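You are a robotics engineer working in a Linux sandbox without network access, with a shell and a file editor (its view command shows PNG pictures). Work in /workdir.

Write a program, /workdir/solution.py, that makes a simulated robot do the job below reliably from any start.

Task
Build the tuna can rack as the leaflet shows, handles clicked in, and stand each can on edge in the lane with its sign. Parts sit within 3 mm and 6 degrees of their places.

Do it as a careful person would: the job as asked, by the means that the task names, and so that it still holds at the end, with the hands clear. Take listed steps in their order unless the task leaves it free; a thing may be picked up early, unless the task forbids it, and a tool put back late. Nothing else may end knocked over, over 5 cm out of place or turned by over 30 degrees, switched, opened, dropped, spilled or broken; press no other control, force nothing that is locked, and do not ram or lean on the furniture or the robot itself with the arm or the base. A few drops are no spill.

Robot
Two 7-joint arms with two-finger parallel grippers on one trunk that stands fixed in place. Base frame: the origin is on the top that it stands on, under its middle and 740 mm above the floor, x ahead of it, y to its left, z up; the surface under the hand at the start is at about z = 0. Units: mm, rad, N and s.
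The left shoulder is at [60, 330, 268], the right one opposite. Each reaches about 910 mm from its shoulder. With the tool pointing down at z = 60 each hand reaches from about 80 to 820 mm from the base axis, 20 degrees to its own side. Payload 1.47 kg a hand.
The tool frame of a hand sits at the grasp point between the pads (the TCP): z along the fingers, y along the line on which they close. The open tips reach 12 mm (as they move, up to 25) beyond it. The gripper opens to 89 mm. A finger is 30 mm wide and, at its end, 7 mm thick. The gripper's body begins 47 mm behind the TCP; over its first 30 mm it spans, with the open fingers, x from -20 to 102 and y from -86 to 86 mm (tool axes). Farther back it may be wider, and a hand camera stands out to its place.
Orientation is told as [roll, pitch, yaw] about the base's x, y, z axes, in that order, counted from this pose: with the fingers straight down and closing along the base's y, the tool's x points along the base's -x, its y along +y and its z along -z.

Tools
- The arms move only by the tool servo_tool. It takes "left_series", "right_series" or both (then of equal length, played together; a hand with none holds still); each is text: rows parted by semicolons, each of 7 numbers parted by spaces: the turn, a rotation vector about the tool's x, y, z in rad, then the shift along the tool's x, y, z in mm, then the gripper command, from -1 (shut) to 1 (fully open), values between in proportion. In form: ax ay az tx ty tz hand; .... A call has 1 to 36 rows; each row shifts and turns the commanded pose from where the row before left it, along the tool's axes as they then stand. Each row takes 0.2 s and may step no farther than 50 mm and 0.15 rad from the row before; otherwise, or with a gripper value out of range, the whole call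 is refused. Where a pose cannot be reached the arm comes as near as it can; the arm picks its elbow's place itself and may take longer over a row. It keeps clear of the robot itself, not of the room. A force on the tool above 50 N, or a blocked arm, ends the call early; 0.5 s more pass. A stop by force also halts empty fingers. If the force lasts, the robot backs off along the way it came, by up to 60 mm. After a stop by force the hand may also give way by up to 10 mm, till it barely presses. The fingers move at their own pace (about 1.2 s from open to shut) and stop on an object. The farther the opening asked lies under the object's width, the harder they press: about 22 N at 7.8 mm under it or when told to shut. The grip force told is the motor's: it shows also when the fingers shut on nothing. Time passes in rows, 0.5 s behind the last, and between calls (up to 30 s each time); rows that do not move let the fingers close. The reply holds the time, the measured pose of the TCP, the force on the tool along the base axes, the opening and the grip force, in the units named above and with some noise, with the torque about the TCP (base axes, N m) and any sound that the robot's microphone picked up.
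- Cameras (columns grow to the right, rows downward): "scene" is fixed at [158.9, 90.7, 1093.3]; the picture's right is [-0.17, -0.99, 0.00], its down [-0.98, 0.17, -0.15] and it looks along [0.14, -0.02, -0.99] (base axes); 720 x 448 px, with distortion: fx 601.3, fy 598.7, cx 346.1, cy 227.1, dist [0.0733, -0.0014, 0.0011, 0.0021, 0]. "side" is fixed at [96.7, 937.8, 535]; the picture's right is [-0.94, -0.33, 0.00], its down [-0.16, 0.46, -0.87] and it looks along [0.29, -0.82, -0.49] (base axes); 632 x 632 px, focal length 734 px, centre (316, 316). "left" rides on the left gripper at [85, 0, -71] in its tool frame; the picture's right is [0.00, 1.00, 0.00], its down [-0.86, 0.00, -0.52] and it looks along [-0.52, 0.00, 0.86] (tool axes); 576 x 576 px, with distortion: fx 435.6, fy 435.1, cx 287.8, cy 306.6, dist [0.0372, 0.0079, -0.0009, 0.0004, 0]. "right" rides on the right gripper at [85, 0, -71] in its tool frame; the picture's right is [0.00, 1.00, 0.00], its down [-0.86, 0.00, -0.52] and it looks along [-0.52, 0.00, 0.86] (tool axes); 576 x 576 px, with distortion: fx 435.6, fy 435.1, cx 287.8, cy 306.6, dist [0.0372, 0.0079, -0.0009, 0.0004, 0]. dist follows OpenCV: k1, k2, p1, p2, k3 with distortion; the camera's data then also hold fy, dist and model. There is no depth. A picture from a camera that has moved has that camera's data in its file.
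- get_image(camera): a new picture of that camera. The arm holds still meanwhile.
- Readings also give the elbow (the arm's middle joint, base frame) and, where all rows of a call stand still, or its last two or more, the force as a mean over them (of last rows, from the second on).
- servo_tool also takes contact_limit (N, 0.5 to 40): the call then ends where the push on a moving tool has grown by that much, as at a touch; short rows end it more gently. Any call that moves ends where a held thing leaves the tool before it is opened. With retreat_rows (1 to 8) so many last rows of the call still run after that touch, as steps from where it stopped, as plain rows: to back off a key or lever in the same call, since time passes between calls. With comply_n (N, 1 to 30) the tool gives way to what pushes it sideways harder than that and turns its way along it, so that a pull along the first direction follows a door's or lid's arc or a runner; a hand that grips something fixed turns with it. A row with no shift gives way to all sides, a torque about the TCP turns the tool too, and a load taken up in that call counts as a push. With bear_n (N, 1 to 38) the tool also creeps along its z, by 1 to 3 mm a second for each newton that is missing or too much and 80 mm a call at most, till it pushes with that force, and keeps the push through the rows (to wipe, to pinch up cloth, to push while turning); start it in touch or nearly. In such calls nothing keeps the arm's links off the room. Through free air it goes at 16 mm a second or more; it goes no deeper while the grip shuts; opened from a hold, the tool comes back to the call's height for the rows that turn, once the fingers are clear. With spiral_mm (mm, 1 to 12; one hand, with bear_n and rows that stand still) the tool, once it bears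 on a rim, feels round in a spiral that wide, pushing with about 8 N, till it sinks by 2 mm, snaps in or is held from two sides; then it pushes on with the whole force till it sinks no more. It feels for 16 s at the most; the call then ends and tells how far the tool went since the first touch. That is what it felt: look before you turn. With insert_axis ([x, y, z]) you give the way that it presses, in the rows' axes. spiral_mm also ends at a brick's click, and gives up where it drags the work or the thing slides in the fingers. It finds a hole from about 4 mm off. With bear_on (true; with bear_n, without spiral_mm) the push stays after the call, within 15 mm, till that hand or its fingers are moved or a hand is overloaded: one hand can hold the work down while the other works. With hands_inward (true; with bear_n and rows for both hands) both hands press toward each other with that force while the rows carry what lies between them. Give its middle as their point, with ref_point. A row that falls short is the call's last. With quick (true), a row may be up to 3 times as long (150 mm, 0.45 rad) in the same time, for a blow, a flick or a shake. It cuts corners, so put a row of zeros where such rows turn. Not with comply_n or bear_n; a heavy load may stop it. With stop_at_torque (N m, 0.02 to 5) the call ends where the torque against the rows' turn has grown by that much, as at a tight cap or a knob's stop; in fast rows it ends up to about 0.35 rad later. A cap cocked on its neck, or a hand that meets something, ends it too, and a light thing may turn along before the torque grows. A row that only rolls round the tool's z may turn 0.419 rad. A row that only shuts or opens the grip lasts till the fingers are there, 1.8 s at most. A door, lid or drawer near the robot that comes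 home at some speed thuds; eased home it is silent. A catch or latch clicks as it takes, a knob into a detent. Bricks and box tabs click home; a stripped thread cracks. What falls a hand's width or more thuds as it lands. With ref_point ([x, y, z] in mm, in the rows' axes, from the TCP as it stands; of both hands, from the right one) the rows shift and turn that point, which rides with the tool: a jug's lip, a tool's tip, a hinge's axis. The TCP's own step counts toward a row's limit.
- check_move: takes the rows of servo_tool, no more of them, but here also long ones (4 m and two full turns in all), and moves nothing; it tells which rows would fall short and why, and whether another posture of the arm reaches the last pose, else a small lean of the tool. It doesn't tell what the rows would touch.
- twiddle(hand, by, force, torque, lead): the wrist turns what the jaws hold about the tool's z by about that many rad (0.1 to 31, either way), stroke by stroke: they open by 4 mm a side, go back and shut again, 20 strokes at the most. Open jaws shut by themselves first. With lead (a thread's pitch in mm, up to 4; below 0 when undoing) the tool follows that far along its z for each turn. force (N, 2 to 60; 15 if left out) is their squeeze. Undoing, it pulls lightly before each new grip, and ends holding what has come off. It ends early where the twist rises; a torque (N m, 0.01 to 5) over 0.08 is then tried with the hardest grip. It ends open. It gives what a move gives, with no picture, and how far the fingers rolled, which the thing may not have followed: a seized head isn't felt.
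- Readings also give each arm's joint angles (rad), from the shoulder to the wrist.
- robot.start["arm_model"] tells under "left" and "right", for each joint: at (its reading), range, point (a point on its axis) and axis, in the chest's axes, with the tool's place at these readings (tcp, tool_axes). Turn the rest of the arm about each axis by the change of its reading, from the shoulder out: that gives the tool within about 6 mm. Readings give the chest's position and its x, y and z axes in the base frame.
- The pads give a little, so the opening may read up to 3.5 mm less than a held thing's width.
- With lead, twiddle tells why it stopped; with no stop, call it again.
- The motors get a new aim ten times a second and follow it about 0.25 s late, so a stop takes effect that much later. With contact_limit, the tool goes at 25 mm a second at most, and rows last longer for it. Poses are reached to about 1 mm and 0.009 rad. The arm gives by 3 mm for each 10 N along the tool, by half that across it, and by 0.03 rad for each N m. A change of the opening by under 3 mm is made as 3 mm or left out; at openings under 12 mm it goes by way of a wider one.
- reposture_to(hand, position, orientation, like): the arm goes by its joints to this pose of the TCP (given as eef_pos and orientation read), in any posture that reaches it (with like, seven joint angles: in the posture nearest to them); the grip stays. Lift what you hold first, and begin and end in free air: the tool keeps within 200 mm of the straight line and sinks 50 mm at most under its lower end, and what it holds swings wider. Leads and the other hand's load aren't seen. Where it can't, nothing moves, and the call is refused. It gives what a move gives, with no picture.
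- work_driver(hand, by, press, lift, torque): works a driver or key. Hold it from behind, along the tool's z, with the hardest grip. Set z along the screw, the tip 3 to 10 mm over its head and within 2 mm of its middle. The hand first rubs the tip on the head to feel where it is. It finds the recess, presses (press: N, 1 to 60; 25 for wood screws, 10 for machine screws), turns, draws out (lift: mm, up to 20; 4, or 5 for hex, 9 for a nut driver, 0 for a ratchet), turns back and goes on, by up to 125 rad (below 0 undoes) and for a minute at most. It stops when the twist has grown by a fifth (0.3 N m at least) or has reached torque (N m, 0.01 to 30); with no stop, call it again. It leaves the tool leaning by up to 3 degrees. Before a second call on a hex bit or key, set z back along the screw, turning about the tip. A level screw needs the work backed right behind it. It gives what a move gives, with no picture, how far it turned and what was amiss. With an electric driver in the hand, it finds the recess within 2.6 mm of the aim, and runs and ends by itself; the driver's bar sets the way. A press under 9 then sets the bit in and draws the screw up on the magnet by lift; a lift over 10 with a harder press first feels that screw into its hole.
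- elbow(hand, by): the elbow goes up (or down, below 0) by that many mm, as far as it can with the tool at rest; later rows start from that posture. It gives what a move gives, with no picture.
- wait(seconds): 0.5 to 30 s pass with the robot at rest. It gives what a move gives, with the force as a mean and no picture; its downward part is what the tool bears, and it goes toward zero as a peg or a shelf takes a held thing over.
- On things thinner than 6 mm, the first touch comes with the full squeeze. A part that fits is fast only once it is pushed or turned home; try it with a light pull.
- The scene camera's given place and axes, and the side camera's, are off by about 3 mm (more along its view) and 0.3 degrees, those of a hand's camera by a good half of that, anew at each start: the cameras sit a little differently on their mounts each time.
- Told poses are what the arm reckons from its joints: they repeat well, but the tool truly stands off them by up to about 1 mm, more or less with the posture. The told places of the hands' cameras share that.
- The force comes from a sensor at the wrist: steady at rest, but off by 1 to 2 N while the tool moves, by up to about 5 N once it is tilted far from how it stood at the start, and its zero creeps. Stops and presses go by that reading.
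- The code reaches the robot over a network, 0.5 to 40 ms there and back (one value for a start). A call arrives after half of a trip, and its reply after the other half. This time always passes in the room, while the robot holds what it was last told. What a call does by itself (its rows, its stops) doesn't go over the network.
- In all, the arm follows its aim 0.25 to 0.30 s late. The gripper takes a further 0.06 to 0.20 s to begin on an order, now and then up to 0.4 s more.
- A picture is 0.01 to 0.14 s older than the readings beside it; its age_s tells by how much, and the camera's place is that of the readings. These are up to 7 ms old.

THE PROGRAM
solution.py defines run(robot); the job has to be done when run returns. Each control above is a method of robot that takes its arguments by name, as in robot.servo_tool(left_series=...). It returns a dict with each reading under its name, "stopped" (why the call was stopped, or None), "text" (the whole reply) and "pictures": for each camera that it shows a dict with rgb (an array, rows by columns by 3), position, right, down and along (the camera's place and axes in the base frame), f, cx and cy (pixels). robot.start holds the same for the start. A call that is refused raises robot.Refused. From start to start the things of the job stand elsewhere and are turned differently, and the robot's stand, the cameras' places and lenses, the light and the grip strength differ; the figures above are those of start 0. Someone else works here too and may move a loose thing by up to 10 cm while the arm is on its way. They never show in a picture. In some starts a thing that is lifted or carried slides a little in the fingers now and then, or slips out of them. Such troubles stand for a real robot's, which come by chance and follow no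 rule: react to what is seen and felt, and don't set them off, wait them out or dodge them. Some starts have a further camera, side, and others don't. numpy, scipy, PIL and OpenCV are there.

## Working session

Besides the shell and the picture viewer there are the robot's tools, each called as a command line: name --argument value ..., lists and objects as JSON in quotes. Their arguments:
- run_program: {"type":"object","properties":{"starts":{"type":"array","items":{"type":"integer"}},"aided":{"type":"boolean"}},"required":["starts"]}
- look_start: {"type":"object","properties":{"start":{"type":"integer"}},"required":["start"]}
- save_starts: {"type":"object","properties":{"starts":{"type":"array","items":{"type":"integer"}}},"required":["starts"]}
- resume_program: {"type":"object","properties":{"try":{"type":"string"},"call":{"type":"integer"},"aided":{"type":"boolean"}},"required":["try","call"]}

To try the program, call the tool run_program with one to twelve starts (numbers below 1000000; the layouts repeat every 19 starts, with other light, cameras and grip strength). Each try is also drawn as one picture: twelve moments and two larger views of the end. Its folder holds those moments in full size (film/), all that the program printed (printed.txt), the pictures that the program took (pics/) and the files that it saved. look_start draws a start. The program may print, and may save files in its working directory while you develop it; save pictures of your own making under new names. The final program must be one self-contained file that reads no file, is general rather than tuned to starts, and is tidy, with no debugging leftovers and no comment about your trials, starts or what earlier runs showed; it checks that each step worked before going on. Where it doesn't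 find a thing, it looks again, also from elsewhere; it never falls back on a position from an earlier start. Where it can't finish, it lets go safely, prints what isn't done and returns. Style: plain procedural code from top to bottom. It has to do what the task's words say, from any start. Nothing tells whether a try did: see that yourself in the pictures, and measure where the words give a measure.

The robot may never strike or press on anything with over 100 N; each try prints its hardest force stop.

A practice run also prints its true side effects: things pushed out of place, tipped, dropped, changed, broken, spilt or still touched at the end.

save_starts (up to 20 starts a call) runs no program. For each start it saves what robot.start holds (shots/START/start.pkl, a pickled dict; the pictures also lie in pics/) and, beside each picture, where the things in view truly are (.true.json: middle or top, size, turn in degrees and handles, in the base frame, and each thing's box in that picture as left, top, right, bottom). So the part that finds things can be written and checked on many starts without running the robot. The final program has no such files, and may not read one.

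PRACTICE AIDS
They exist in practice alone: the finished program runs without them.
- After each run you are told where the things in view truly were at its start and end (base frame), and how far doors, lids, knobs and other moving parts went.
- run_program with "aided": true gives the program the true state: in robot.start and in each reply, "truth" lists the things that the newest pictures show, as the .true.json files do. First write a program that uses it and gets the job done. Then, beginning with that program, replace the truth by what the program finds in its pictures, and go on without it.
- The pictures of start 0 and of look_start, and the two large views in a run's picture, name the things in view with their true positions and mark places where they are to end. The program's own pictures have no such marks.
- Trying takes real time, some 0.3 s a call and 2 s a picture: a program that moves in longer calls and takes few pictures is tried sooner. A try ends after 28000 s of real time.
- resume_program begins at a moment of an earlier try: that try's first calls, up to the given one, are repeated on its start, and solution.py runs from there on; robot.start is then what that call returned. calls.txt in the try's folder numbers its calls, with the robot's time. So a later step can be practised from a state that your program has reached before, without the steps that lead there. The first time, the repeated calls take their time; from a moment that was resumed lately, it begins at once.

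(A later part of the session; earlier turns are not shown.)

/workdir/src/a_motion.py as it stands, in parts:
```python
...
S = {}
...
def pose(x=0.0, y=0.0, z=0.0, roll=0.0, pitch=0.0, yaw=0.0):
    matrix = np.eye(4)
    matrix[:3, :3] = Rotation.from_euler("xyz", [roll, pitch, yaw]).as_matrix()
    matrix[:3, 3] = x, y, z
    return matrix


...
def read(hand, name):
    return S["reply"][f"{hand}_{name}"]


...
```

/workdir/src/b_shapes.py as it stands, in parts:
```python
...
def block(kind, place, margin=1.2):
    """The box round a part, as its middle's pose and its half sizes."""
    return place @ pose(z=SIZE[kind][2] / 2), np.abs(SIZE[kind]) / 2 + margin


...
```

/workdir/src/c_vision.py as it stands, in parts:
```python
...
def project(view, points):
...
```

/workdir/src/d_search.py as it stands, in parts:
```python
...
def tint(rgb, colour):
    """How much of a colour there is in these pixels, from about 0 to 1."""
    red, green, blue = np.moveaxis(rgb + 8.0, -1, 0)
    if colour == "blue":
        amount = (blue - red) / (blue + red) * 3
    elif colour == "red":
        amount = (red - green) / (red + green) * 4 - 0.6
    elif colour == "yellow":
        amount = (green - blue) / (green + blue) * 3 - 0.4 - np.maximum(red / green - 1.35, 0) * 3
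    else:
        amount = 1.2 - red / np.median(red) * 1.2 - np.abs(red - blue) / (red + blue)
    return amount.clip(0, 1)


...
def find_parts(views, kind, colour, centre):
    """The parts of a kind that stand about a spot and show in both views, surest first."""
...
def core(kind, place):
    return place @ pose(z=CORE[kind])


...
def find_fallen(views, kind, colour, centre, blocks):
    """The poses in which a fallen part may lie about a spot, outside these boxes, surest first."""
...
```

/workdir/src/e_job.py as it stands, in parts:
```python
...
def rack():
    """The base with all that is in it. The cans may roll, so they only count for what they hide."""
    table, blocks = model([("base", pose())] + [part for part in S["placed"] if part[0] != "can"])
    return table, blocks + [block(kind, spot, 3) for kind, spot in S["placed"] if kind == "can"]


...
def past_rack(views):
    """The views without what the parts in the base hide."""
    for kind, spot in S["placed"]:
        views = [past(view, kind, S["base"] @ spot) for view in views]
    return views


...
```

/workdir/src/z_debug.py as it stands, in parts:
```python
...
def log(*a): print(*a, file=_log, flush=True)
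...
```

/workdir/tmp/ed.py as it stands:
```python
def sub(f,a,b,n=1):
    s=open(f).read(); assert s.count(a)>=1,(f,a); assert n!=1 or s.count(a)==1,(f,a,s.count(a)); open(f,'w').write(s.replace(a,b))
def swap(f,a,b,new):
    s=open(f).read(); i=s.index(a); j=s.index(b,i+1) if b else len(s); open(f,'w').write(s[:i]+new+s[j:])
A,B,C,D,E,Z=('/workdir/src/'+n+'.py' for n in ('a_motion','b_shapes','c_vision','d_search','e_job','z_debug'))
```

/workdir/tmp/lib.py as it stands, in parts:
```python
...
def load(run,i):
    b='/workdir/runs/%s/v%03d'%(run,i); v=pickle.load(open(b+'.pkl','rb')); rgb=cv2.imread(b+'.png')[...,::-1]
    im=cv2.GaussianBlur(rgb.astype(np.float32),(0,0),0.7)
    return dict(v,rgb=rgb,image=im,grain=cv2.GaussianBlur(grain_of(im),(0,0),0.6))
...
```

```bash
cd /workdir && sed -n 1,330p src/e_job.py
```

```text
# ---------------------------------------------------------------- the rack

SIDE_SPOT = {"left": (330.0, 410.0), "right": (330.0, -200.0)}
MIDDLE_SPOT = (320.0, 100.0)


def rack():
    """The base with all that is in it. The cans may roll, so they only count for what they hide."""
    table, blocks = model([("base", pose())] + [part for part in S["placed"] if part[0] != "can"])
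    return table, blocks + [block(kind, spot, 3) for kind, spot in S["placed"] if kind == "can"]


def over_base(points, margin=0.0):
    return (np.abs(carry(inv(S["base"]), points)[:, :2]) < np.array(SIZE["base"][:2]) / 2 + margin).all(1).any()


def past_rack(views):
    """The views without what the parts in the base hide."""
    for kind, spot in S["placed"]:
        views = [past(view, kind, S["base"] @ spot) for view in views]
    return views


def sight_base(view, guess, reach=4.0):
    thing = rack()
    place = comb([view], thing, guess, x=steps(reach, reach / 4), y=steps(reach, reach / 4),
                 z=steps(2 * reach - 8, 2.7), yaw=steps(reach, reach / 3) / 200)[0]
    return fit([view], thing, place, [3, 3, 3, 0.005, 0.005, 0.03], (6, 4, 2.5, 2.5))


def find_base(hand, held=None):
    """Look for the base from above: where it was last, then from other sides and over other spots."""
    x, y = MIDDLE_SPOT if S["base"] is None else S["base"][:2, 3]
    for dx, dy, turn in ((0, 0, 90), (0, 0, 270), (0, 0, 180), (0, 150, 90), (0, -150, 270), (60, 0, 180)):
        spot = pose(x + dx, y + dy, 300)
        travel(hand, [spot @ pose(yaw=bearing(hand, spot) + np.radians(turn)) @ pose(-60)], 300)
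        view = look(hand)
        if held:
            view = past(view, held[0], view["hand"] @ held[1])
        guesses = sweep(edge_layers([view], rack(), spot[:2, 3], BASE_TOP), spot[:2, 3], BASE_TOP,
                        np.radians(range(0, 360, 2)), 8)
        place, share = max((sight_base(view, guess) for guess in guesses), key=lambda seen: seen[1], default=(0, 0))
        if share > 0.52:
            S["base"] = level(place, BASE_TOP)
            return
    raise GiveUp("the base is not to be seen")


def park(hand):
    spot = pose(330, 380 * SIDE[hand], 250)
    travel(hand, [spot @ pose(yaw=QUARTER), spot @ pose(yaw=-QUARTER)], 250)


def take_turn(hand):
    """Clear the other hand away for this one."""
    if S["working"] != hand:
        park(OTHER[hand])
        S["working"] = hand


def calibrate(hand):
    """Learn how the hand's camera sits, by looking at the base with the hand turned three ways."""
    take_turn(hand)
    for attempt in range(4):
        if attempt or S["base"] is None:
            find_base(hand)
        base, views, seen = S["base"], [], []
        for turn in np.radians((60, 180, 300)):
            at = pose(*base[:2, 3], TRAVEL_Z, yaw=bearing(hand, base) + turn)
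            if views:
                move(hand, at, rest=2)
            else:
                travel(hand, [at], TRAVEL_Z)
            views.append(look(hand))
            seen.append(sight_base(views[-1], base, 8.0))
        mount, base, misfit = mount_error(views, [place for place, _ in seen])
        if misfit < 3 and min(share for _, share in seen) > 0.55:
            S["mount"][hand], S["base"] = mount, base
            return
    raise GiveUp(f"the {hand} camera's views of the base do not agree")


# ---------------------------------------------------------------- taking a standing part

GRIP_AT = {"panel": pose(-5, 0, 44), "rail": pose(-7, 0, 38), "sign": pose(0, 0, 41),
           "handle": pose(0, 0, 61), "can": pose(0, 0, 68)}
THICK = {"panel": 6.0, "rail": 6.0, "sign": 6.0, "handle": 12.0, "can": 38.0}
PLATES = ("panel", "rail")
FINGER_TIP = 25.5


def hand_for(spot):
    hand = "left" if spot[1] > 0 else "right"
    take_turn(hand)
    return hand


def survey(hand, spot, z, back, turns):
    """Pictures of a stretch of the table from several sides."""
    middle, views = pose(*spot), []
    for turn in np.radians(turns) + bearing(hand, middle):
        travel(hand, [middle @ pose(z=z, yaw=turn) @ pose(-back)], z)
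        move(hand, width=OPEN)
        views.append(look(hand))
    return views


def holding(hand, thickness):
    return -4 < read(hand, "gripper_width") - thickness < 2 and read(hand, "finger_force") > 8


def grasp(hand, thickness):
    """Shut the fingers. True if they hold something this thick."""
    move(hand, width=0)
    if holding(hand, thickness):
        S["load"][hand] = thickness
    return hand in S["load"]


def let_go(hand, gap):
    S["load"].pop(hand, None)
    move(hand, width=min(read(hand, "gripper_width") + gap, OPEN))


def take(hand, kind, guess, colour=None):
    """Look at a standing part from close by, grip it and lift it. Gives its pose in the hand, or None."""
    length, _, height = SIZE[kind]
    z, opening = guess[2, 3], THICK[kind] + 14
    rise(hand, TRAVEL_Z)
    move(hand, width=opening)
    if kind == "rail":
        travel(hand, [guess @ pose(z=160, yaw=turn) @ pose(-20) for turn in (QUARTER, -QUARTER)], z + 160)
        (place, share), = sight([look(hand)], kind, guess, 10)
        if share < 0.45:
            return None
        guess = level(place, z)
    grip = travel(hand, [guess @ turn @ GRIP_AT[kind] for turn in EITHER_WAY], z + height + 55)
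    guess = grip @ inv(GRIP_AT[kind])
    if kind in PLATES:
        move(hand, S["aim"][hand] @ pose(70 - length / 2), rest=2)
    view = look(hand)
    (place, share), = sight([view], kind, guess, 6)
    if share < (0.55 if kind == "panel" else 0.42) or (colour in LANE_X and colour_of(view, kind, place) != colour):
        return None
    if kind == "rail":
        place = place @ pose((inv(place) @ guess)[0, 3])
    place = level(place, z)
    grip = place @ GRIP_AT[kind]
    move(hand, level(grip, z + height + 35))
    if move(hand, grip, contact_limit=6) and grasp(hand, THICK[kind]):
        held = inv(where(hand)) @ place
        move(hand, grip @ pose(z=20), step=10)
        if holding(hand, THICK[kind]):
            return pose(held[0, 3], 0, held[2, 3])
        move(hand, grip, contact_limit=3)
    S["load"].clear()
    move(hand, width=opening)
    return None


def fetch_standing(kind, colour, spot):
    """Take one of the parts that stand on a tray about a spot. Gives hand and pose in it, or None."""
    hand = hand_for(spot)
    if spot not in S["surveys"]:
        S["surveys"][spot] = survey(hand, spot, 340, 100, (90, -90)), {}
    views, stock = S["surveys"][spot]
    if (kind, colour) not in stock:
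        stock[kind, colour] = [place for place in find_parts(views, kind, colour, spot)
                               if not over_base([place[:3, 3]])]
    while stock[kind, colour]:
        held = take(hand, kind, stock[kind, colour].pop(0), colour)
        if held is not None:
            return hand, held
    del S["surveys"][spot]
    return None


# ---------------------------------------------------------------- taking a fallen part

LOOKALIKE = {"panel": "rail", "sign": "can"}
WORK_AREA = np.array([(60.0, -450.0), (500.0, 700.0)])
SHOVES = ((65, 0), (0, 35), (0, -45), (-70, 0), (50, 30))


SIGN_TURNS = [core("sign", pose()) @ pose(pitch=QUARTER * i) @ pose(z=-CORE["sign"]) for i in range(4)]


def across_ends(x, depth, z):
    """The grip that comes at a part's face and shuts along its length."""
    return pose(x, depth, z, roll=-QUARTER) @ pose(yaw=QUARTER)


def grips_on(kind):
    """The ways to grip a part, each with its width there: by its faces, or across it where it lies."""
    length, _, height = SIZE[kind]
    along = (0, 28, -28, 70, -70, 55, -55) if kind in PLATES else (0,)
    if kind == "sign":
        across = [(across_ends(0, 19, 10), length)]
    elif kind == "handle":
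        across = [(across_ends(x, 17, 22), THICK[kind]) for x in (35, -35)]
    else:
        across = [(pose(x, 19, height / 2, roll=-QUARTER), height) for x in along[::-1]]
    return [(pose(x) @ GRIP_AT[kind], THICK[kind]) for x in along] + across


def grab(hand, kind, place, grips):
    """Feel for a grip on a part that stands, leans or lies, and lift it. Gives its pose in the hand, or None.

    Across a plate that lies tilted the fingers lean half as far, so that the lower one gets down to its edge.
    """
    if place[2, 1] < 0:
        place = place @ HALF_TURN
    for grip, width in grips:
        ease = np.arctan2(place[2, 2], place[2, 1]) / 2 if kind in PLATES and width > THICK[kind] else 0.0
        eased = core(kind, place) @ pose(roll=ease) @ pose(z=-CORE[kind])
        goal = eased @ grip @ pose(z=-CORE[kind] * abs(np.sin(ease)))
        if goal[2, 2] < (0.7 if kind == "sign" else 0.75):
            continue
        rise(hand, TRAVEL_Z)
        move(hand, width=width + 11)
        try:
            goal = travel(hand, [goal @ turn for turn in EITHER_WAY], 140)
        except OutOfReach:
            continue
        above = goal @ pose(z=80)
        if move(hand, above, contact_limit=5) and move(hand, goal @ pose(z=18), step=4, contact_limit=4):
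            move(hand, goal, step=2, contact_limit=3)
            if (inv(goal) @ where(hand))[2, 3] < 6.3 and grasp(hand, width):
                held = inv(S["aim"][hand]) @ eased
                if move(hand, pose(z=80) @ S["aim"][hand], step=4, contact_limit=10):
                    return held
                move(hand, goal, contact_limit=3)
        S["load"].clear()
        move(hand, width=width + 11)
        move(hand, above, step=20, contact_limit=10)
    return None


def shove(hand, kind, place, drag):
    """Press the shut fingers lightly on a fallen part and drag it to a freer place."""
    middle = level(core(kind, place))
    if middle[:2, 0] @ middle[:2, 3] < 0:
        middle = middle @ HALF_TURN
    rise(hand, TRAVEL_Z)
    move(hand, width=0)
    top = travel(hand, [middle @ turn @ pose(z=FINGER_TIP) for turn in EITHER_WAY], 140)
    if move(hand, top @ pose(z=12), step=4, contact_limit=4):
        move(hand, top @ pose(z=-3), step=2, contact_limit=3)
    move(hand, S["aim"][hand] @ pose(z=-1.2))
    move(hand, pose(*middle[:3, :2] @ drag) @ S["aim"][hand], step=2, contact_limit=15)
    find_base(hand)


def hand_over(giver, kind, held):
    """Turn a part that is gripped across upright, and take it by its faces with the other hand."""
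    taker = OTHER[giver]
    upright = pose(340, -40 * SIDE[giver], 200, yaw=QUARTER - QUARTER * SIDE[giver])
    flat, turned = upright @ pose(roll=QUARTER) @ inv(held), upright @ inv(held)
    x = inv(held)[0, 3]
    shift = {"sign": pose(z=12), "handle": pose(-np.copysign(5, x))}.get(kind, pose(x - np.copysign(60, x)))
    move(giver, level(S["aim"][giver], 200), step=20)
    move(giver, pose(*(flat - S["aim"][giver])[:3, 3]) @ S["aim"][giver], step=25)
    travel(giver, [flat], flat[2, 3])
    move(giver, turned, rest=2)
    S["working"] = taker
    move(taker, width=THICK[kind] + 44)
    grip = travel(taker, [upright @ shift @ turn @ GRIP_AT[kind] for turn in EITHER_WAY], 330)
    if not (move(taker, grip, contact_limit=5) and grasp(taker, THICK[kind])):
        move(taker, level(grip, 330), width=THICK[kind] + 44, step=10)
        take_turn(giver)
        move(giver, flat)
        raise Lost(giver)
    let_go(giver, 12)
    move(giver, turned @ pose(z=40), step=10)
    move(taker, level(grip, 330), step=20)
    move(giver, pose(0, 150 * SIDE[giver]) @ S["aim"][giver])
    move(giver, pose(0, 220 * SIDE[giver]) @ flat)
    park(giver)
    return taker, inv(grip) @ upright


def in_work_area(spots, margin=0.0):
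    """The nearest spots that keep clear of the leaflet and the walls."""
    return np.clip(spots, WORK_AREA[0] + margin, WORK_AREA[1] - margin)


def read_sign(hand, colour, guess):
    """Look at a fallen sign from close by. Gives its pose with the lettering at the top, or None."""
    views = past_rack(survey(hand, core("sign", guess)[:2, 3], 150, 0, (90, 180, 270)))
    seen, share = fit(views, alone("sign"), guess, [3, 3, 3, 0.1, 0.1, 0.1])
    place = max((seen @ turn for turn in SIGN_TURNS), key=lambda place: lettering(views, colour, place))
    return place if share > 0.4 and lettering(views, colour, place) > 0.04 else None


def lay_out(hand, place, spot):
    """Take a sign by any grip and lay it flat on a spot. True if there was a grip."""
    grips = [(turn @ GRIP_AT["sign"], THICK["sign"]) for turn in SIGN_TURNS[1:]]
    grips += [(turn @ across_ends(0, 19, CORE["sign"]), width) for turn, width in zip(SIGN_TURNS, (34, 36))]
    held = grab(hand, "sign", place, grips)
    if held is None:
        return False
    low = travel(hand, [pose(*spot, 20, yaw=QUARTER * i) for i in range(4)], 110)
    move(hand, low @ pose(roll=0.35 * (abs(held[2, 1]) < 0.5)), step=4, contact_limit=3)
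    let_go(hand, 16)
    move(hand, pose(z=40) @ S["aim"][hand], step=4)
    return True


def fetch_fallen(kind, colour, spot, base_only=False):
    """Take a part that has fallen about a spot. Gives hand and pose in it, or None."""
    for drag in SHOVES:
        hand, spot = hand_for(spot), in_work_area(spot, 80)
        spot = shoulder(hand) + (spot - shoulder(hand)) * max(1, 250 / norm(spot - shoulder(hand)))
        views = past_rack(survey(hand, spot, 280, 70, (90, 180, 270)))
        known = [(S["base"] @ middle, half) for middle, half in rack()[1]]
        if kind in LOOKALIKE:
            others = find_parts(views[::2], LOOKALIKE[kind], colour, spot)
            known += [block(LOOKALIKE[kind], place, 5) for place in others]
        built = [block(other, S["base"] @ place, 9) for other, place in S["placed"] if other == kind]
        line = [(x * SIZE[kind][0], 0, CORE[kind]) for x in steps(0.5, 0.1)]
        places = [place for place in find_fallen(views, kind, colour, spot, known)
                  if (in_work_area(place[:2, 3]) == place[:2, 3]).all() and not sunk_in(kind, place, built, 0.6)
                  and (not base_only or over_base(carry(place, line), 15))]
        if kind == "sign":
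            sightings = (read_sign(hand, colour, place) for place in places)
            places = next(([place] for place in sightings if place is not None), [])
        if not places:
            break
```

```bash
cd /workdir && sed -n 330,620p src/e_job.py; cat src/z_debug.py src/ex14.py; cat tmp/lib.py tmp/lg.py
```

```text
            break
        S["surveys"].clear()
        for place in places:
            held = grab(hand, kind, place, grips_on(kind))
            if held is not None:
                return (hand, held) if held[2, 2] > 0.5 else hand_over(hand, kind, held)
        if kind == "can":
            break
        if kind == "sign":
            spot = free_spot(views, spot, lambda spots: (in_work_area(spots, 70) == spots).all(-1)
                             & (np.abs(norm(spots - shoulder(hand), axis=-1) - 420) < 180))
            if lay_out(hand, places[0], spot):
                continue
        shove(hand, kind, places[0], np.array(drag) / (3 if kind == "sign" else 1))
        spot = places[0][:2, 3]
    return None


def clear_base(kind, colour, spot):
    return fetch_fallen(kind, colour, spot, base_only=True)


def pick(kind, colour, dropped):
    """Find a part and take it, looking ever farther for it.

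    What has just dropped on the base comes first, then what stands, which makes room round what lies.
    Gives the hand, the part's pose in it, and whether that pose is sure.
    """
    home = "right" if kind in ("sign", "can") else "left"
    x, y = SIDE_SPOT[home]
    drops = [spot for other, spot in S["drops"][::-1] if other == kind]
    farther = [(x + 50, y + 60), (x - 50, y), (x + 50, y - 60), MIDDLE_SPOT, SIDE_SPOT[OTHER[home]], (x, y)]
    first = clear_base if kind != "sign" else fetch_fallen
    searches = ([(first, spot) for spot in drops[:dropped]] + [(fetch_standing, (x, y))] * 2
                + [(fetch_fallen, spot) for spot in drops]
                + [(fetch, spot) for fetch in (fetch_standing, fetch_fallen) for spot in farther])
    for fetch, spot in searches:
        try:
            taken = fetch(kind, colour, spot)
            if taken:
                return *taken, fetch is fetch_standing
        except OutOfReach:
            if S["load"]:
                raise
    raise GiveUp(f"found no {kind} to take")


# ---------------------------------------------------------------- placing

SIDEWAYS = (0, 0.5, -0.5, 0, 1.0, -1.0, 1.6, -1.6)
HOPS = (0, 0.7, -0.7, 1.4, -1.4, 2.1, -2.1, 0, 2.8, -2.8, 3.5, -3.5)
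ROUND = ((0, 0), (1, 0), (-1, 0), (0, 1), (0, -1), (2, 0), (-2, 0), (1, 1), (-1, -1), (1, -1), (-1, 1), (0, 2), (0, -2))
IN_HAND = {"handle": [1, 0.3, 0.3, 0.03, 0.003, 0.005], "rail": [0.1, 0.5, 0.1, 0.002, 0.001, 0.004]}


def height_over(hand, held, target):
    return (inv(target) @ where(hand) @ held)[2, 3]


def flat_beside(kind, spot):
    """A flat place near a part's spot on which it can stand; for a rail, the panels' tops."""
    inward = -np.copysign(16, spot[1, 3])
    shift = {"panel": pose(14), "sign": pose(0, -8.5), "handle": pose(0, 10), "rail": pose(10, inward, 32)}[kind]
    return S["base"] @ shift @ level(spot, 0)


def slide_felt(hand, held, flat):
    """Stand the held part on a flat place, and tell how much lower it hangs than thought."""
    if move(hand, flat @ pose(z=14) @ inv(held), contact_limit=5):
        move(hand, flat @ pose(z=-4) @ inv(held), step=2, contact_limit=3)
    return height_over(hand, held, flat)


def take_again(hand, kind, place):
    held = take(hand, kind, level(place))
    if held is None:
        raise Lost(hand)
    return held


def regrip(hand, kind, flat):
    """Take a fresh grip on the part that stands on a flat place. Gives its pose in the hand."""
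    if kind != "handle":
        let_go(hand, 7)
        move(hand, S["aim"][hand] @ pose(z=35), step=8)
        return take_again(hand, kind, flat)
    let_go(hand, 4)
    grip = max((flat @ turn @ GRIP_AT[kind] for turn in EITHER_WAY),
               key=lambda grip: grip[:3, 0] @ where(hand)[:3, 0])
    move(hand, grip, step=4, contact_limit=5)
    if not grasp(hand, THICK[kind]):
        raise Lost(hand)
    return inv(GRIP_AT[kind])


def slot_in(hand, kind, held, target):
    """Dip a plate's near corner into its slot, slide it to the slot's end, level it and lower it."""
    half, rim = SIZE[kind][0] / 2, -(inv(S["base"]) @ target)[2, 3]

    def corner(x, y, z, lift=5.8):
        return target @ pose(x - half, y, z, pitch=-lift / (2 * half)) @ pose(half) @ inv(held)

    for y in SIDEWAYS:
        if not move(hand, corner(3.5, y, rim + 4), contact_limit=15):
            return False
        if move(hand, corner(3.5, y, rim - 3.5), step=2, contact_limit=4):
            move(hand, corner(-2.5, y, rim - 3.5), step=1, contact_limit=2.5)
            x = (inv(target) @ S["aim"][hand] @ held @ pose(-half))[0, 3] + half
            if move(hand, corner(x, y, 2.5, 0), step=0.5, contact_limit=10):
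                move(hand, corner(x + 0.6, y, -3, 0), step=1.5, contact_limit=6)
                if height_over(hand, held, target) < 2.5:
                    return True
        move(hand, S["aim"][hand] @ pose(z=4))
    return False


def lap_on(hand, kind, held, target):
    """Lower a rail into the panels' notches a little aside, then hop along until its own notches take the panels."""
    def dip(x, y, start):
        if move(hand, target @ pose(x, y, start) @ inv(held), contact_limit=15):
            move(hand, target @ pose(x, y, 7) @ inv(held), step=2, contact_limit=5)
        height = height_over(hand, held, target)
        if height > 11:
            move(hand, S["aim"][hand] @ pose(z=3))
        return height

    for y in HOPS[:7]:
        if dip(4.5, 1.5 * y, 34) < 22:
            return any(dip(x, 1.5 * y, 17) < 11 for x in HOPS + HOPS)
    return False


def click_in(hand, kind, held, target):
    """Feel a handle's pins into their holes and push until it clicks."""
    for x, y in ROUND:
        move(hand, S["aim"][hand] @ pose(z=3))
        move(hand, target @ pose(0.9 * x, 0.9 * y, 12) @ inv(held), contact_limit=15)
        move(hand, target @ pose(0.9 * x, 0.9 * y, -3) @ inv(held), step=2, contact_limit=5)
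        if height_over(hand, held, target) < 7:
            move(hand, S["aim"][hand] @ pose(z=-12), step=2, contact_limit=18)
            return True
    return False


def set_down(hand, kind, held, target):
    """Lower a can into its lane, at the other end if a can has rolled into the way."""
    across = 2 * (MIDDLE_Y - (inv(S["base"]) @ target)[1, 3])
    hover = S["aim"][hand][2, 3]
    for shift in (0, across):
        spot = pose(*S["base"][:3, 1] * shift) @ target
        move(hand, level(spot @ inv(held), hover))
        move(hand, spot @ pose(z=-3) @ inv(held), step=4, contact_limit=4)
        if height_over(hand, held, spot) < 12:
            return True
        move(hand, level(S["aim"][hand], hover))
    return False


def press_home(hand, kind, target, force):
    """Push on a part's top with shut fingers, and tell how much too high it sits."""
    top = target @ pose(z=SIZE[kind][2] + FINGER_TIP)
    move(hand, top @ pose(z=22), step=10)
    move(hand, width=0)
    move(hand, top @ pose(z=-3 - force / 3), step=3, contact_limit=force)
    height = (inv(top) @ where(hand))[2, 3]
    move(hand, top @ pose(z=30), width=20)
    return height


PUT = {"panel": slot_in, "sign": slot_in, "rail": lap_on, "handle": click_in, "can": set_down}


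def sight_held(view, kind, held):
    freedom = IN_HAND.get(kind, [1.5, 0.5, 0.1, 0.002, 0.001, 0.004])
    place, share = fit([view], alone(kind), view["hand"] @ held, freedom)
    return inv(view["hand"]) @ place, share


def put(hand, kind, held, sure, spot):
    """Carry a part to its spot on the base, put it in and check that it sits."""
    top = BASE_TOP + max([0] + [place[2, 3] + SIZE[other][2] for other, place in S["placed"]])
    doubt, S["clicked"] = 0.47, False
    for _ in range(10):
        hover = max(top + 20, 60) - held[2, 3]
        options = [S["base"] @ spot @ turn @ inv(held) for turn in EITHER_WAY]
        turned = spot if travel(hand, options, hover) is options[0] else spot @ HALF_TURN
        view = look(hand)
        seen = sight_held(view, kind, held)[0] if sure else held
        base, share = sight_base(past(view, kind, view["hand"] @ seen), S["base"])
        if share < doubt + 0.03 * apart(base, S["base"]):
            find_base(hand, (kind, held))
            doubt = 0.28
            continue
        S["base"] = level(base)
        target = S["base"] @ turned
        if kind != "can":
            flat = flat_beside(kind, turned)
            move(hand, level(flat @ inv(seen), hover))
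            slide = slide_felt(hand, seen, flat)
            if slide > 2 or not sure:
                held, sure = regrip(hand, kind, flat), True
                continue
            seen = seen @ pose(z=-slide)
            move(hand, S["aim"][hand] @ pose(z=4))
        if not PUT[kind](hand, kind, seen, target):
            sure = kind == "can"
            continue
        if kind == "can":
            let_go(hand, 5)
            move(hand, S["aim"][hand] @ pose(z=30), step=10)
            return
        let_go(hand, 8)
        height = press_home(hand, kind, target, 35 if kind == "handle" and not S["clicked"] else 8)
        if height < 1.5 or S["clicked"]:
            return
        held = take_again(hand, kind, target @ pose(z=height + 1))
    raise GiveUp(f"the {kind} does not go in")


# ---------------------------------------------------------------- the job

def leaflet_steps():
    """Kind, colour and pose on the base of each part, in the leaflet's order."""
    return ([("panel", None, pose(x, MIDDLE_Y, -8, yaw=QUARTER)) for x in PANEL_X]
            + [("rail", None, pose(0, MIDDLE_Y + y, 2)) for y in (-74.5, 74.5)]
            + [("handle", "dark", pose(x, MIDDLE_Y, -9, yaw=QUARTER)) for x in HANDLE_X]
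            + [("sign", colour, pose(x, SIGN_Y, -9)) for colour, x in LANE_X.items()]
            + [("can", colour, pose(x * 1.02, MIDDLE_Y + y, yaw=QUARTER))
               for colour, x in LANE_X.items() for y in (34.5, -34.5)])


def begin(robot):
    S.clear()
    S.update(robot=robot, reply=robot.start, base=None, placed=[], surveys={}, drops=[], working=None, load={},
             clicked=False, mount={hand: pose() for hand in SIDE}, grip={hand: 1.0 for hand in SIDE})
    S["aim"] = {hand: where(hand) for hand in SIDE}


def empty_hands():
    """Set down what the hands still hold where they are, open them and draw them back."""
    loaded = [hand for hand, thickness in S["load"].items() if holding(hand, thickness)]
    S["load"].clear()
    for hand in (S["working"], OTHER[S["working"]]):
        S["aim"][hand] = where(hand)
        if hand in loaded:
            move(hand, level(where(hand)), contact_limit=10)
            move(hand, level(where(hand), 20), step=4, contact_limit=4)
        let_go(hand, 12)
        if hand == S["working"]:
            rise(hand, TRAVEL_Z)
        else:
            park(hand)


def build_in(kind, colour, spot):
    """Fetch one part and put it in, starting over if it slips out of the fingers."""
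    for attempt in range(6):
        try:
            hand, held, sure = pick(kind, colour, attempt > 0)
            put(hand, kind, held, sure, spot)
            S["placed"].append((kind, spot))
            return
        except Lost as loss:
            S["drops"].append((kind, tuple(where(loss.args[0])[:2, 3])))
            S["surveys"].clear()
            empty_hands()
    raise GiveUp(f"the {kind} keeps slipping")


def run(robot):
    begin(robot)
    try:
        for hand in ("right", "left"):
            calibrate(hand)
        for kind, colour, spot in leaflet_steps():
            build_in(kind, colour, spot)
        park(S["working"])
        print("The rack is built and filled.")
    except (GiveUp, robot.Refused) as trouble:
        undone = [f"{colour} {kind}" if colour in LANE_X else kind
                  for kind, colour, _ in leaflet_steps()[len(S["placed"]):]]
        print(f"Stopped: {trouble}. Not put in: {', '.join(undone) or 'nothing'}.")
        try:
            empty_hands()
            park(S["working"])
        except (GiveUp, robot.Refused):
            print("The arms could not be parked.")


# ---------------------------------------------------------------- development only
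import pickle, time
np.set_printoptions(suppress=True, linewidth=220, precision=3)
_log = open('log.txt', 'w'); D = {'n': 0, 'truth': {}, 'tag': ''}
def log(*a): print(*a, file=_log, flush=True)
def f6(m): v = numbers(m); return '[%.1f %.1f %.1f | %.0f %.0f %.0f]' % (*v[:3], *(v[3:] * 1000))
def _extra(r): return {a: b for a, b in r.items() if 'as much as was asked' not in str(b) and a not in ('stopped','text','time_s','chest position','chest axes','truth','pictures') and not a.startswith(('left','right'))} or ''
def _wrap(name, after, before=None):
    f = globals()[name]
    def g(*a, **k):
        if before: before(*a, **k)
        r = f(*a, **k); after(r, *a, **k); return r
    globals()[name] = g
def say(*a): print(*a, end='; ')
def _stop(r):
    s = r['stopped']
    return '' if not s else 'TOUCH' if 'as much as was asked' in s else 'STOP ' + s
def _mv(ok, hand, goal=None, width=None, **k):
    r = S['reply']
    rel = ' rel ' + f6(inv(D['target']) @ where(hand) @ D['held']) if D.get('target') is not None else ''
    log(f"   t{r['time_s']:.1f} {hand[0]}", rel or f6(where(hand)), 'off', f6(inv(S['aim'][hand]) @ where(hand)), 'F', *read(hand,'wrist_force'), 'T', *read(hand,'ft_torque'), 'w', read(hand,'gripper_width'), read(hand,'finger_force'), {a:b for a,b in k.items() if a not in('rest','step')} or '', _stop(r), _extra(r), 'SHORT' if falls_short(r) else '')
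_wrap('move', _mv)
_wrap('reposture', lambda ok, hand, goal, j: log(f"   t{S['reply']['time_s']:.1f} {hand[0]} rp", f6(goal), read(hand, 'joint angles'), '' if ok else 'FAILED ' + str(S['reply']['stopped']), 'w', read(hand,'gripper_width'), _extra(S['reply'])))
def look(hand):
    r = S['robot'].get_image(camera=hand); p = r['pictures'][hand]
    v = make_view(hand, p, where(hand), read(hand, 'gripper_width'))
    D['n'] += 1; name = 'v%03d' % D['n']
    cv2.imwrite(name + '.png', p['rgb'][..., ::-1], [cv2.IMWRITE_PNG_COMPRESSION, 1])
    meta = {k: x for k, x in v.items() if k not in ('rgb', 'image', 'grain')}
    meta.update(width=read(hand, 'gripper_width'), truth=r.get('truth'), base=S['base'], placed=list(S['placed']), tag=D['tag'], side=hand, held=D.get('held'))
    pickle.dump(meta, open(name + '.pkl', 'wb')); log('  look', name, hand, D['tag'])
    D['now'] = r.get('truth') or []
    return v
def _near(kind, P):
    c = carry(P, [0, 0, SIZE[kind][2] / 2]); key = {'can': 'tuna can', 'base': 'rack base'}.get(kind, kind)
    ts = [t for t in D.get('now', []) if key in t['name']]
    if not ts: return ''
    t = min(ts, key=lambda t: norm(c - t['centre']))
    e = P[:3, :3].T @ (t['centre'] - c)
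    return 'truth-est %.1f %.1f %.1f yaw %.1f tilt %s' % (*e, (t['yaw'] - np.degrees(numbers(P)[5]) + 90) % 180 - 90, t['tilt'])
_wrap('sight_base', lambda r, v, g, reach=4: log('  base', f6(r[0]), 'moved', f6(inv(g) @ r[0]), 'share %.2f' % r[1], _near('base', r[0])))
_wrap('sight', lambda r, vs, kind, g, reach: len(vs) == 1 and log('  sight', kind, f6(r[0][0]), 'moved', f6(inv(g) @ r[0][0]), 'share %.2f' % r[0][1], _near(kind, r[0][0])))
_wrap('sight_held', lambda r, v, kind, held: log('  held', kind, f6(r[0]), 'moved', f6(inv(held) @ r[0]), 'share %.2f' % r[1], _near(kind, v['hand'] @ r[0])))
_wrap('find_parts', lambda r, vs, kind, colour, c: log('  found', kind, colour, *[f6(p) for p in r]))
_wrap('mount_error', lambda r, *a: log('  mount', f6(r[0]), 'base', f6(r[1]), 'misfit %.2f' % r[2]))
_wrap('pick', lambda r, kind, colour, d: D.update(tag=f'put {kind}', held=r[1]), lambda kind, colour, d: (log('PICK', len(S['placed']), kind, colour), D.update(tag=f'pick {kind}', held=None)))
for _k, _f in list(PUT.items()):
    def _g(hand, kind, held, target, _f=_f):
        D.update(target=target, held=held); log('  INSERT', kind); r = _f(hand, kind, held, target); D['target'] = None; log('  ->', r); r or say('not in', len(S['placed'])); return r
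    PUT[_k] = _g

CHECK_COUNTS = True
class _Robot:
    def __init__(s, r):
        s.r, s.start, s.Refused = r, r.start, r.Refused
    def __getattr__(s, k):
        def call(**a):
            r = getattr(s.r, k)(**a); D['calls'] = D.get('calls', 0) + (k != 'check_move' or CHECK_COUNTS)
            if k == 'check_move' and (falls_short(r) or not D.get('cm')): D['cm'] = 1; log('  CHECK', r['text'][:300].replace('\n', ' / '))
            return r
        return call
def _save(*a):
    n = len(S['placed']); log('STATE', n, 'after call', D.get('calls', 0))
    pickle.dump(({k: v for k, v in S.items() if k not in ('robot', 'reply', 'surveys')}, D.get('calls', 0)), open(f'state{n}.pkl', 'wb'))
_wrap('pick', lambda *a: None, _save)
def _begun(r, robot):
    S['robot'] = _Robot(robot)
    if 'RESUME' in globals():
        st, D['calls'] = pickle.load(open('/workdir/runs/%s/state%d.pkl' % RESUME, 'rb')); S.update(st)
_wrap('begin', _begun)

_wrap('slide_felt', lambda r, *a: log('  slide %.1f' % r))
_wrap('press_home', lambda r, *a: r > 1 and say('high', len(S['placed']), round(r, 1)))
_wrap('press_home', lambda r, hand, kind, t, f: log('  pressed', kind, f, 'height %.1f' % r))

def _lost():
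    D['lift'] = D.get('lift', 0)
    hand = S['working']; r = S['reply']; log('LOST', f6(where(hand)), r['stopped'], r.get('heard')); D['target'] = None
    say('LOST', len(S['placed']), D['tag'][:4], '%d,%d,%d' % tuple(where(hand)[:3, 3]), 'c%d' % D['calls'])
_wrap('empty_hands', lambda r: None, _lost)
def _fallen(r, vs, kind, *a):
    for p in r: log('  fallen', kind, f6(p), 'core', core(kind, p)[:3, 3].round(1))
    for t in D['now']:
        if kind in t['name'] and kind != 'can' and t['tilt'] > 2: log('     true', t['centre'], t['yaw'], t['tilt'])
    log(' SEARCHED call', D['calls']); say('F', *['%d,%d,%d/%d' % (*core(kind, p)[:3, 3], np.degrees(np.arccos(p[2, 2]))) for p in r[:1]])
_wrap('find_fallen', _fallen)
_wrap('grab', lambda r, *a: (log('  grabbed', r is not None and f6(r)), say('g+' if r is not None else 'g-')), lambda *a: log(' GRAB'))
_wrap('shove', lambda r, *a: None, lambda *a: (log(' SHOVE', a[3:]), say('sh')))
_wrap('hand_over', lambda r, *a: say('handed'), lambda *a: log(' HAND OVER'))
_wrap('regrip', lambda r, *a: None, lambda *a: log(' REGRIP'))
_wrap('find_base', lambda r, *a: None, lambda *a: log(' FIND BASE'))
if True:
    _build, _cal = build_in, calibrate
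    def calibrate(hand):
        if 'RESUME' not in globals(): _cal(hand)
    def build_in(kind, colour, spot):
        D['step'] = D.get('step', -1) + 1
        if D['step'] >= len(S['placed']): _build(kind, colour, spot)

_wrap('slide_felt', lambda r, *a: r > 2 and say('slide', len(S['placed']), round(r, 1)))

def _hov(goal, hand, goals, z):
    if z == 330:
        D['tag0'] = D['tag']; D['tag'] = 'handover'; look(hand); D['tag'] = D['tag0']
        log('  HO goal', f6(goal), [(t['centre'], t['yaw'], t['tilt']) for t in D['now'] if t['centre'][2] > 120])
_wrap('travel', _hov)

_wrap('read_sign', lambda r, h, c, g: (log('  read', c, f6(g), '->', r is not None and f6(r), 'share %.2f' % D['fit'][1], 'marks', *['%.2f' % m for m in D['marks'][:4]], [(t['centre'], t['yaw'], t['tilt']) for t in D['now'] if 'sign' in t['name'] and norm(t['centre'] - core('sign', g)[:3, 3]) < 30]), say('r%d' % np.degrees(np.arccos(r[2, 2])) if r is not None else 'r-')), lambda *a: D.update(marks=[]))
_wrap('fit', lambda r, *a: D.update(fit=r))
_wrap('lettering', lambda r, *a: D['marks'].append(r))
_wrap('lay_out', lambda r, h, p, s: (log('  laid', r, s), r and say('laid %d,%d' % tuple(s))), lambda *a: log(' LAY OUT'))

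_steps, _put = leaflet_steps, put
LAST, SEED, TIMES = 11, 1, 2
def leaflet_steps(): return _steps()[:LAST]
def put(hand, kind, held, sure, spot):
    if 'rng' not in D:
        st = S['robot'].start; D['rng'] = np.random.default_rng(int(abs(st['left_eef_pos'][0] * 1000 + st['right_eef_pos'][1] * 10)) + SEED)
        D['inject'] = [8, 9, 10] * TIMES
    rng = D['rng']
    if len(S['placed']) in D['inject']:
        D['inject'].remove(len(S['placed']))
        home = (S['base'] @ spot); at = where(hand)
        if at[2, 3] > 200: at = pose(215, -200, 60, yaw=QUARTER) if hand == 'right' else pose(250, 0, 60, yaw=QUARTER)
        f = rng.choice([0, rng.uniform(0.1, 0.9), 1], p=[.2, .4, .4]); z = 170 if 0 < f < 1 else rng.uniform(100, 170)
        goal = level(home, z); goal[:2, 3] += (1 - f) * (at - home)[:2, 3] + rng.normal(0, 3, 2)
        goal = goal @ pose(yaw=rng.uniform(-1, 1) * 0.3)
        goal = travel(hand, [goal @ t for t in EITHER_WAY], z)
        move(hand, goal @ pose(roll=rng.uniform(-.12, .12), pitch=rng.uniform(-.1, .1)))
        S['load'].clear(); move(hand, width=THICK[kind] + 18)
        raise Lost(hand)
    _put(hand, kind, held, sure, spot)
import os,sys,glob,pickle
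_src='/workdir/src/'
exec(''.join(open(f).read() for f in sorted(glob.glob(_src+'[a-e]_*.py'))))
np.set_printoptions(suppress=True,linewidth=200,precision=2)
def load(run,i):
    b='/workdir/runs/%s/v%03d'%(run,i); v=pickle.load(open(b+'.pkl','rb')); rgb=cv2.imread(b+'.png')[...,::-1]
    im=cv2.GaussianBlur(rgb.astype(np.float32),(0,0),0.7)
    return dict(v,rgb=rgb,image=im,grain=cv2.GaussianBlur(grain_of(im),(0,0),0.6))
def f6(m): v=numbers(m); return '[%.1f %.1f %.1f | %.0f %.0f %.0f]'%(*v[:3],*np.degrees(v[3:]))
import sys,re
# compact log viewer: run, first pattern occurrence n, lines
L=open(f'/workdir/runs/{sys.argv[1]}/log.txt').read().split('\n')
idx=[i for i,l in enumerate(L) if re.search(sys.argv[2],l)]
i=idx[int(sys.argv[3])]; n=int(sys.argv[4]); keep=sys.argv[5] if len(sys.argv)>5 else ''
for l in L[i:i+n]:
    if keep and not re.search(keep,l): continue
    l=re.sub(r"off \[.*?\] ","",l); l=re.sub(r" T \S+ \S+ \S+","",l); l=l.replace("{'contact_limit': ","{"); l=re.sub(r'\s+',' ',l)
    if ' rp ' in l: l=re.sub(r'\] \[(.*?)\]',lambda m:'] j5=%s'%m[1].split(', ')[4],l,count=1)
    print(l[:170])
```

```bash
cd /workdir && cp -r src keep/src_030 && cat tmp/t21.py && cat tmp/t14.py && cat tmp/t20.py | head -40 && ls runs | tail -12 && nproc
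```

```text
exec(open('/workdir/tmp/lib.py').read())
import re
def raw(rgb):
    r,g,b=np.moveaxis(rgb+8.,-1,0); return (g-b)/(g+b)*3-0.4-np.maximum(r/g-1.35,0)*3
for d in sorted(glob.glob('/workdir/runs/029_*'))+sorted(glob.glob('/workdir/runs/024_*')):
    run=d.split('/')[-1]; L=open(d+'/log.txt').read(); out=[]
    for side in ('right','left'):
        i=int(re.findall(r'look v(\d+) %s'%side,L)[1]); v=load(run,i); st=pickle.load(open(d+'/state0.pkl','rb'))[0]
        X,Y=np.mgrid[-120:120:3,-100:100:3]; P=carry(st['base'],np.c_[X.ravel(),Y.ravel(),0*X.ravel()]); P=P[in_sight(v,P)]
        out.append(np.percentile(raw(sample(v['image'],project(v,P))),[50,90]))
    ids=[int(x) for x in re.findall(r'look v(\d+) right pick sign',L)][:2]
    for i in ids:
        a=raw(load(run,i)['image']); out.append(np.sort(a.ravel())[[-300,-2500]])
    print(run,*out)
for run,p,ids in (('030_start104',(246,14,26),(62,63,64)),('030_start105',(295,164,3),(100,101,102)),('030_start107',(214,149,17),(109,110,111))):
    print(run,*[np.percentile(raw(sample(v['image'],project(v,p+np.mgrid[-8:9:2,-8:9:2,0:1].reshape(3,-1).T))),[30,80]) for v in (load(run,i) for i in ids)])
import sys; sys.path.insert(0,'/workdir')
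from dev import *
NAME={'blue':'brine','yellow':'oil','red':'chilli'}
def surveys(pats=('runs/01[89]_start*','runs/024_start*')):
  for d in sorted(sum([glob.glob(p) for p in pats],[])):
    fs=sorted(glob.glob(f'{d}/v*.pkl')); ms=[]
    for f in fs[:45]:
        m=pickle.load(open(f,'rb'))
        if m['side']=='right' and abs(m['hand'][2,3]-340)<3 and m['truth']: ms.append(f[:-4])
        if len(ms)==2: yield d[5:],ms; break
if __name__=='__main__':
  for d,fs in list(surveys())[int(sys.argv[1])::2]:
    vs=[load(f) for f in fs]; out=''
    T={(t['name'],tuple(t['centre'])) for v in vs for t in v['truth']}
    for kind in sys.argv[2].split(','):
      for c in LANE_X:
        P=find_parts(vs,kind,c,SIDE_SPOT['right']); tt=[np.array(p) for n,p in T if NAME[c] in n and kind in n]
        ok=sum(any(norm(p[:2,3]-t[:2])<5 for p in P) for t in tt)
        out+='.' if ok==len(tt)==len(P) else f' {kind}-{c}:{ok}/{len(tt)}+{len(P)-ok} '
    print(d[-2:],out,end=' | ')
exec(open('/workdir/tmp/lib.py').read())
class R: start=pickle.load(open(sorted(glob.glob('/workdir/shots/*/start.pkl'))[0],'rb'))
S['robot']=R; S['reply']=R.start
for h in SIDE: print(h,np.array(R.start['arm_model'][h]['range']).T, shoulder(h))
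for hand,xy in (('left',(116,110)),('left',(130,140)),('left',(150,200)),('left',(100,50)),('left',(120,427)),('right',(116,110)),('right',(130,-140))):
    g0=pose(*xy,20); swing=-SIDE[hand]*bearing(hand,g0); print(hand,xy,'swing %.2f'%swing)
    for name,seed,fx in [('n0',[swing,-.3,0,2.5,0,1,0],2),('n+',[swing-.4,-.3,.5,2.5,0,1,0],2),('n-',[swing+.4,-.3,-.5,2.5,0,1,0],2),('n--',[swing+.9,-.3,-1.1,2.5,0,1,0],2),('n++',[swing-.9,-.3,1.1,2.5,0,1,0],2),('f',[swing+.9,-.4,-.9,2.7,2.6,-.7,0],4),('f2',[swing-.9,-.4,.9,2.7,-2.6,-.7,0],4)]:
        j,room=solve_joints(hand,pose(*xy,20,yaw=bearing(hand,g0)+1.5),seed,fx); _,pts,_=forward(hand,j)
        print('  ',name,j[:6],'room %.2f'%room,'elbow',pts[3].round())
029_start108
029_start109
029_start110
029_start111
030_start101
030_start103
030_start104
030_start105
030_start106
030_start107
030_start109
030_start110
2
```

```bash
cd /workdir && python3 tmp/t21.py; python3 - <<'E'
exec(open('/workdir/tmp/lib.py').read())
ims=[]
for run,p,ids in (('030_start104',(246,14,26),(62,63,64)),('030_start105',(295,164,3),(100,101,102)),('030_start107',(214,149,17),(109,110,111))):
    row=[]
    for i in ids:
        v=load(run,i); u,w=project(v,np.array([p],float))[0].astype(int)
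        im=cv2.copyMakeBorder(v['rgb'],100,100,100,100,cv2.BORDER_CONSTANT)[w+30:w+170,u+30:u+170]
        row.append(cv2.resize(im,None,fx=2,fy=2,interpolation=cv2.INTER_CUBIC))
    ims.append(np.hstack(row))
cv2.imwrite('tmp/m.png',np.vstack(ims)[...,::-1])
E
```

```text
029_start100 [0.17 0.3 ] [0.17 0.33] [1.08 0.79] [1.39 1.14]
029_start101 [0.17 0.26] [0.19 0.3 ] [1.1  0.86] [1.42 1.17]
029_start102 [0.32 0.41] [0.31 0.45] [1.25 0.79] [1.57 1.32]
029_start103 [0.32 0.42] [0.27 0.39] [1.23 0.96] [1.55 1.31]
029_start104 [0.16 0.27] [0.15 0.29] [1.06 0.79] [1.23 1.03]
029_start105 [0.34 0.41] [0.33 0.42] [1.21 1.01] [1.6  1.24]
029_start106 [0.31 0.41] [0.25 0.39] [1.18 0.84] [1.59 1.1 ]
029_start107 [0.35 0.47] [0.32 0.45] [1.2  0.91] [1.5  1.29]
029_start108 [0.27 0.42] [0.28 0.41] [1.37 1.01] [1.64 1.32]
029_start109 [0.24 0.35] [0.23 0.37] [1.12 0.81] [1.45 1.13]
029_start110 [0.3 0.4] [0.3  0.43] [1.18 0.84] [1.49 1.06]
029_start111 [0.35 0.42] [0.35 0.43] [1.11 0.79] [1.36 1.01]
024_start57 [0.3 0.4] [0.25 0.37] [1.36 0.9 ] [1.33 0.94]
024_start58 [0.33 0.45] [0.33 0.45] [1.27 0.96] [1.57 1.33]
024_start59 [0.38 0.43] [0.29 0.4 ] [1.12 0.78] [1.47 1.16]
024_start60 [0.29 0.36] [0.27 0.38] [1.16 0.96] [1.49 1.19]
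024_start61 [0.32 0.41] [0.27 0.37] [1.17 0.92] [1.47 1.25]
024_start62 [0.3  0.39] [0.3  0.41] [1.2  0.94] [1.45 1.19]
024_start63 [0.34 0.42] [0.32 0.42] [1.23 0.99] [1.54 1.33]
024_start64 [0.28 0.37] [0.23 0.38]
024_start65 [0.27 0.38] [0.24 0.37] [1.15 0.87] [1.41 1.19]
024_start66 [0.4  0.47] [0.37 0.47] [1.13 0.79] [1.51 1.15]
024_start67 [0.29 0.41] [0.27 0.41] [1.26 0.96] [1.74 1.27]
024_start68 [0.35 0.43] [0.33 0.42] [1.26 0.97] [1.48 1.17]
030_start104 [1.05 1.23] [0.56 1.05] [0.76 1.04]
030_start105 [0.65 0.94] [0.57 0.88] [1.19 1.75]
030_start107 [0.63 0.78] [0.32 0.84] [1.27 1.75]
```

View /workdir/tmp/m.png

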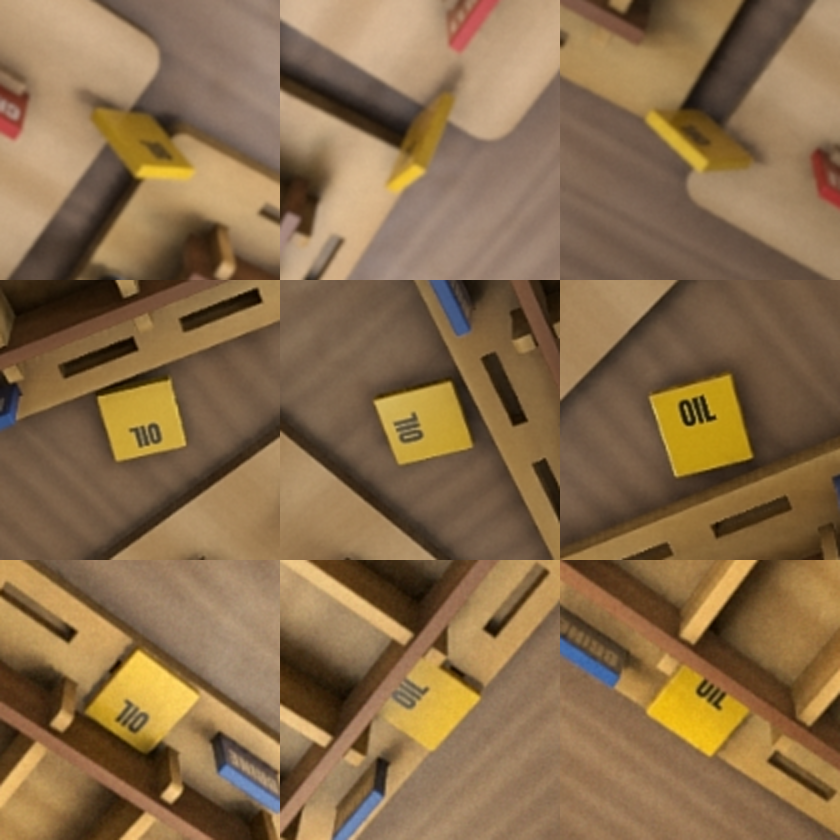

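```bash
cd /workdir && cat > tmp/t22.py <<'E'
exec(open('/workdir/tmp/lib.py').read())
import re,time
NAME={'blue':'brine','yellow':'oil','red':'chilli'}
def cases(pats):
    for d in sorted(sum([glob.glob('/workdir/runs/'+p) for p in pats],[])):
        run=d.split('/')[-1]; L=open(d+'/log.txt').read().split('\n'); looks=[]; col=None
        for l in L:
            m=re.match(r'PICK \d+ (\w+) (\w+)',l)
            if m: kind,col=m[1],m[2]
            m=re.search(r'look v(\d+)',l)
            if m: looks.append(int(m[1]))
            if 'SEARCHED' in l and kind=='sign': yield run,col,looks[-3:]
if __name__=='__main__':
  for n,(run,col,ids) in enumerate(cases(['030_*'])):
    if n%2!=int(sys.argv[1]) or (len(sys.argv)>2 and col not in sys.argv[2]): continue
    vs=[load(run,i) for i in ids]; S.update(base=vs[0]['base'],placed=vs[0]['placed'])
    T={tuple(t['centre']):t for v in vs for t in v['truth'] or [] if NAME[col] in t['name'] and 'sign' in t['name']}
    spot=np.mean([(v['hand']@pose(70))[:2,3] for v in vs],0)
    t0=time.time(); views=past_rack(vs); known=[(S['base']@m,h) for m,h in rack()[1]]
    known+=[block('can',p,5) for p in find_parts(views[::2],'can',col,spot)]
    P=find_fallen(views,'sign',col,spot,known)
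    tr=list(T)[0] if T else None
    print(run[-3:],col[0],ids[0],tr and np.round(tr).astype(int),tr and round(T[tr]['tilt']),[round(norm(core('sign',p)[:3,3]-tr),1) if tr else core('sign',p)[:3,3].round() for p in P],'%.0fs'%(time.time()-t0))
E
python3 - <<'E'
exec(open('/workdir/tmp/ed.py').read())
sub(C,"amount = (green - blue) / (green + blue) * 3 - 0.4 - np.maximum(red / green - 1.35, 0) * 3","amount = (green - blue) / (green + blue) * 6 - 1.6 - np.maximum(red / green - 1.35, 0) * 6") if False else None
sub(D,"amount = (green - blue) / (green + blue) * 3 - 0.4 - np.maximum(red / green - 1.35, 0) * 3","amount = (green - blue) / (green + blue) * 6 - 1.6 - np.maximum(red / green - 1.35, 0) * 6")
E
export OMP_NUM_THREADS=1; (python3 tmp/t22.py 0 y,yellow > tmp/o0 & python3 tmp/t22.py 1 y,yellow > tmp/o1; wait); cat tmp/o0 tmp/o1 | sort
```

```text
Still running in the background as job /tmp/bash_jobs.1000/b142943fe2e2 (pid 8720).
```

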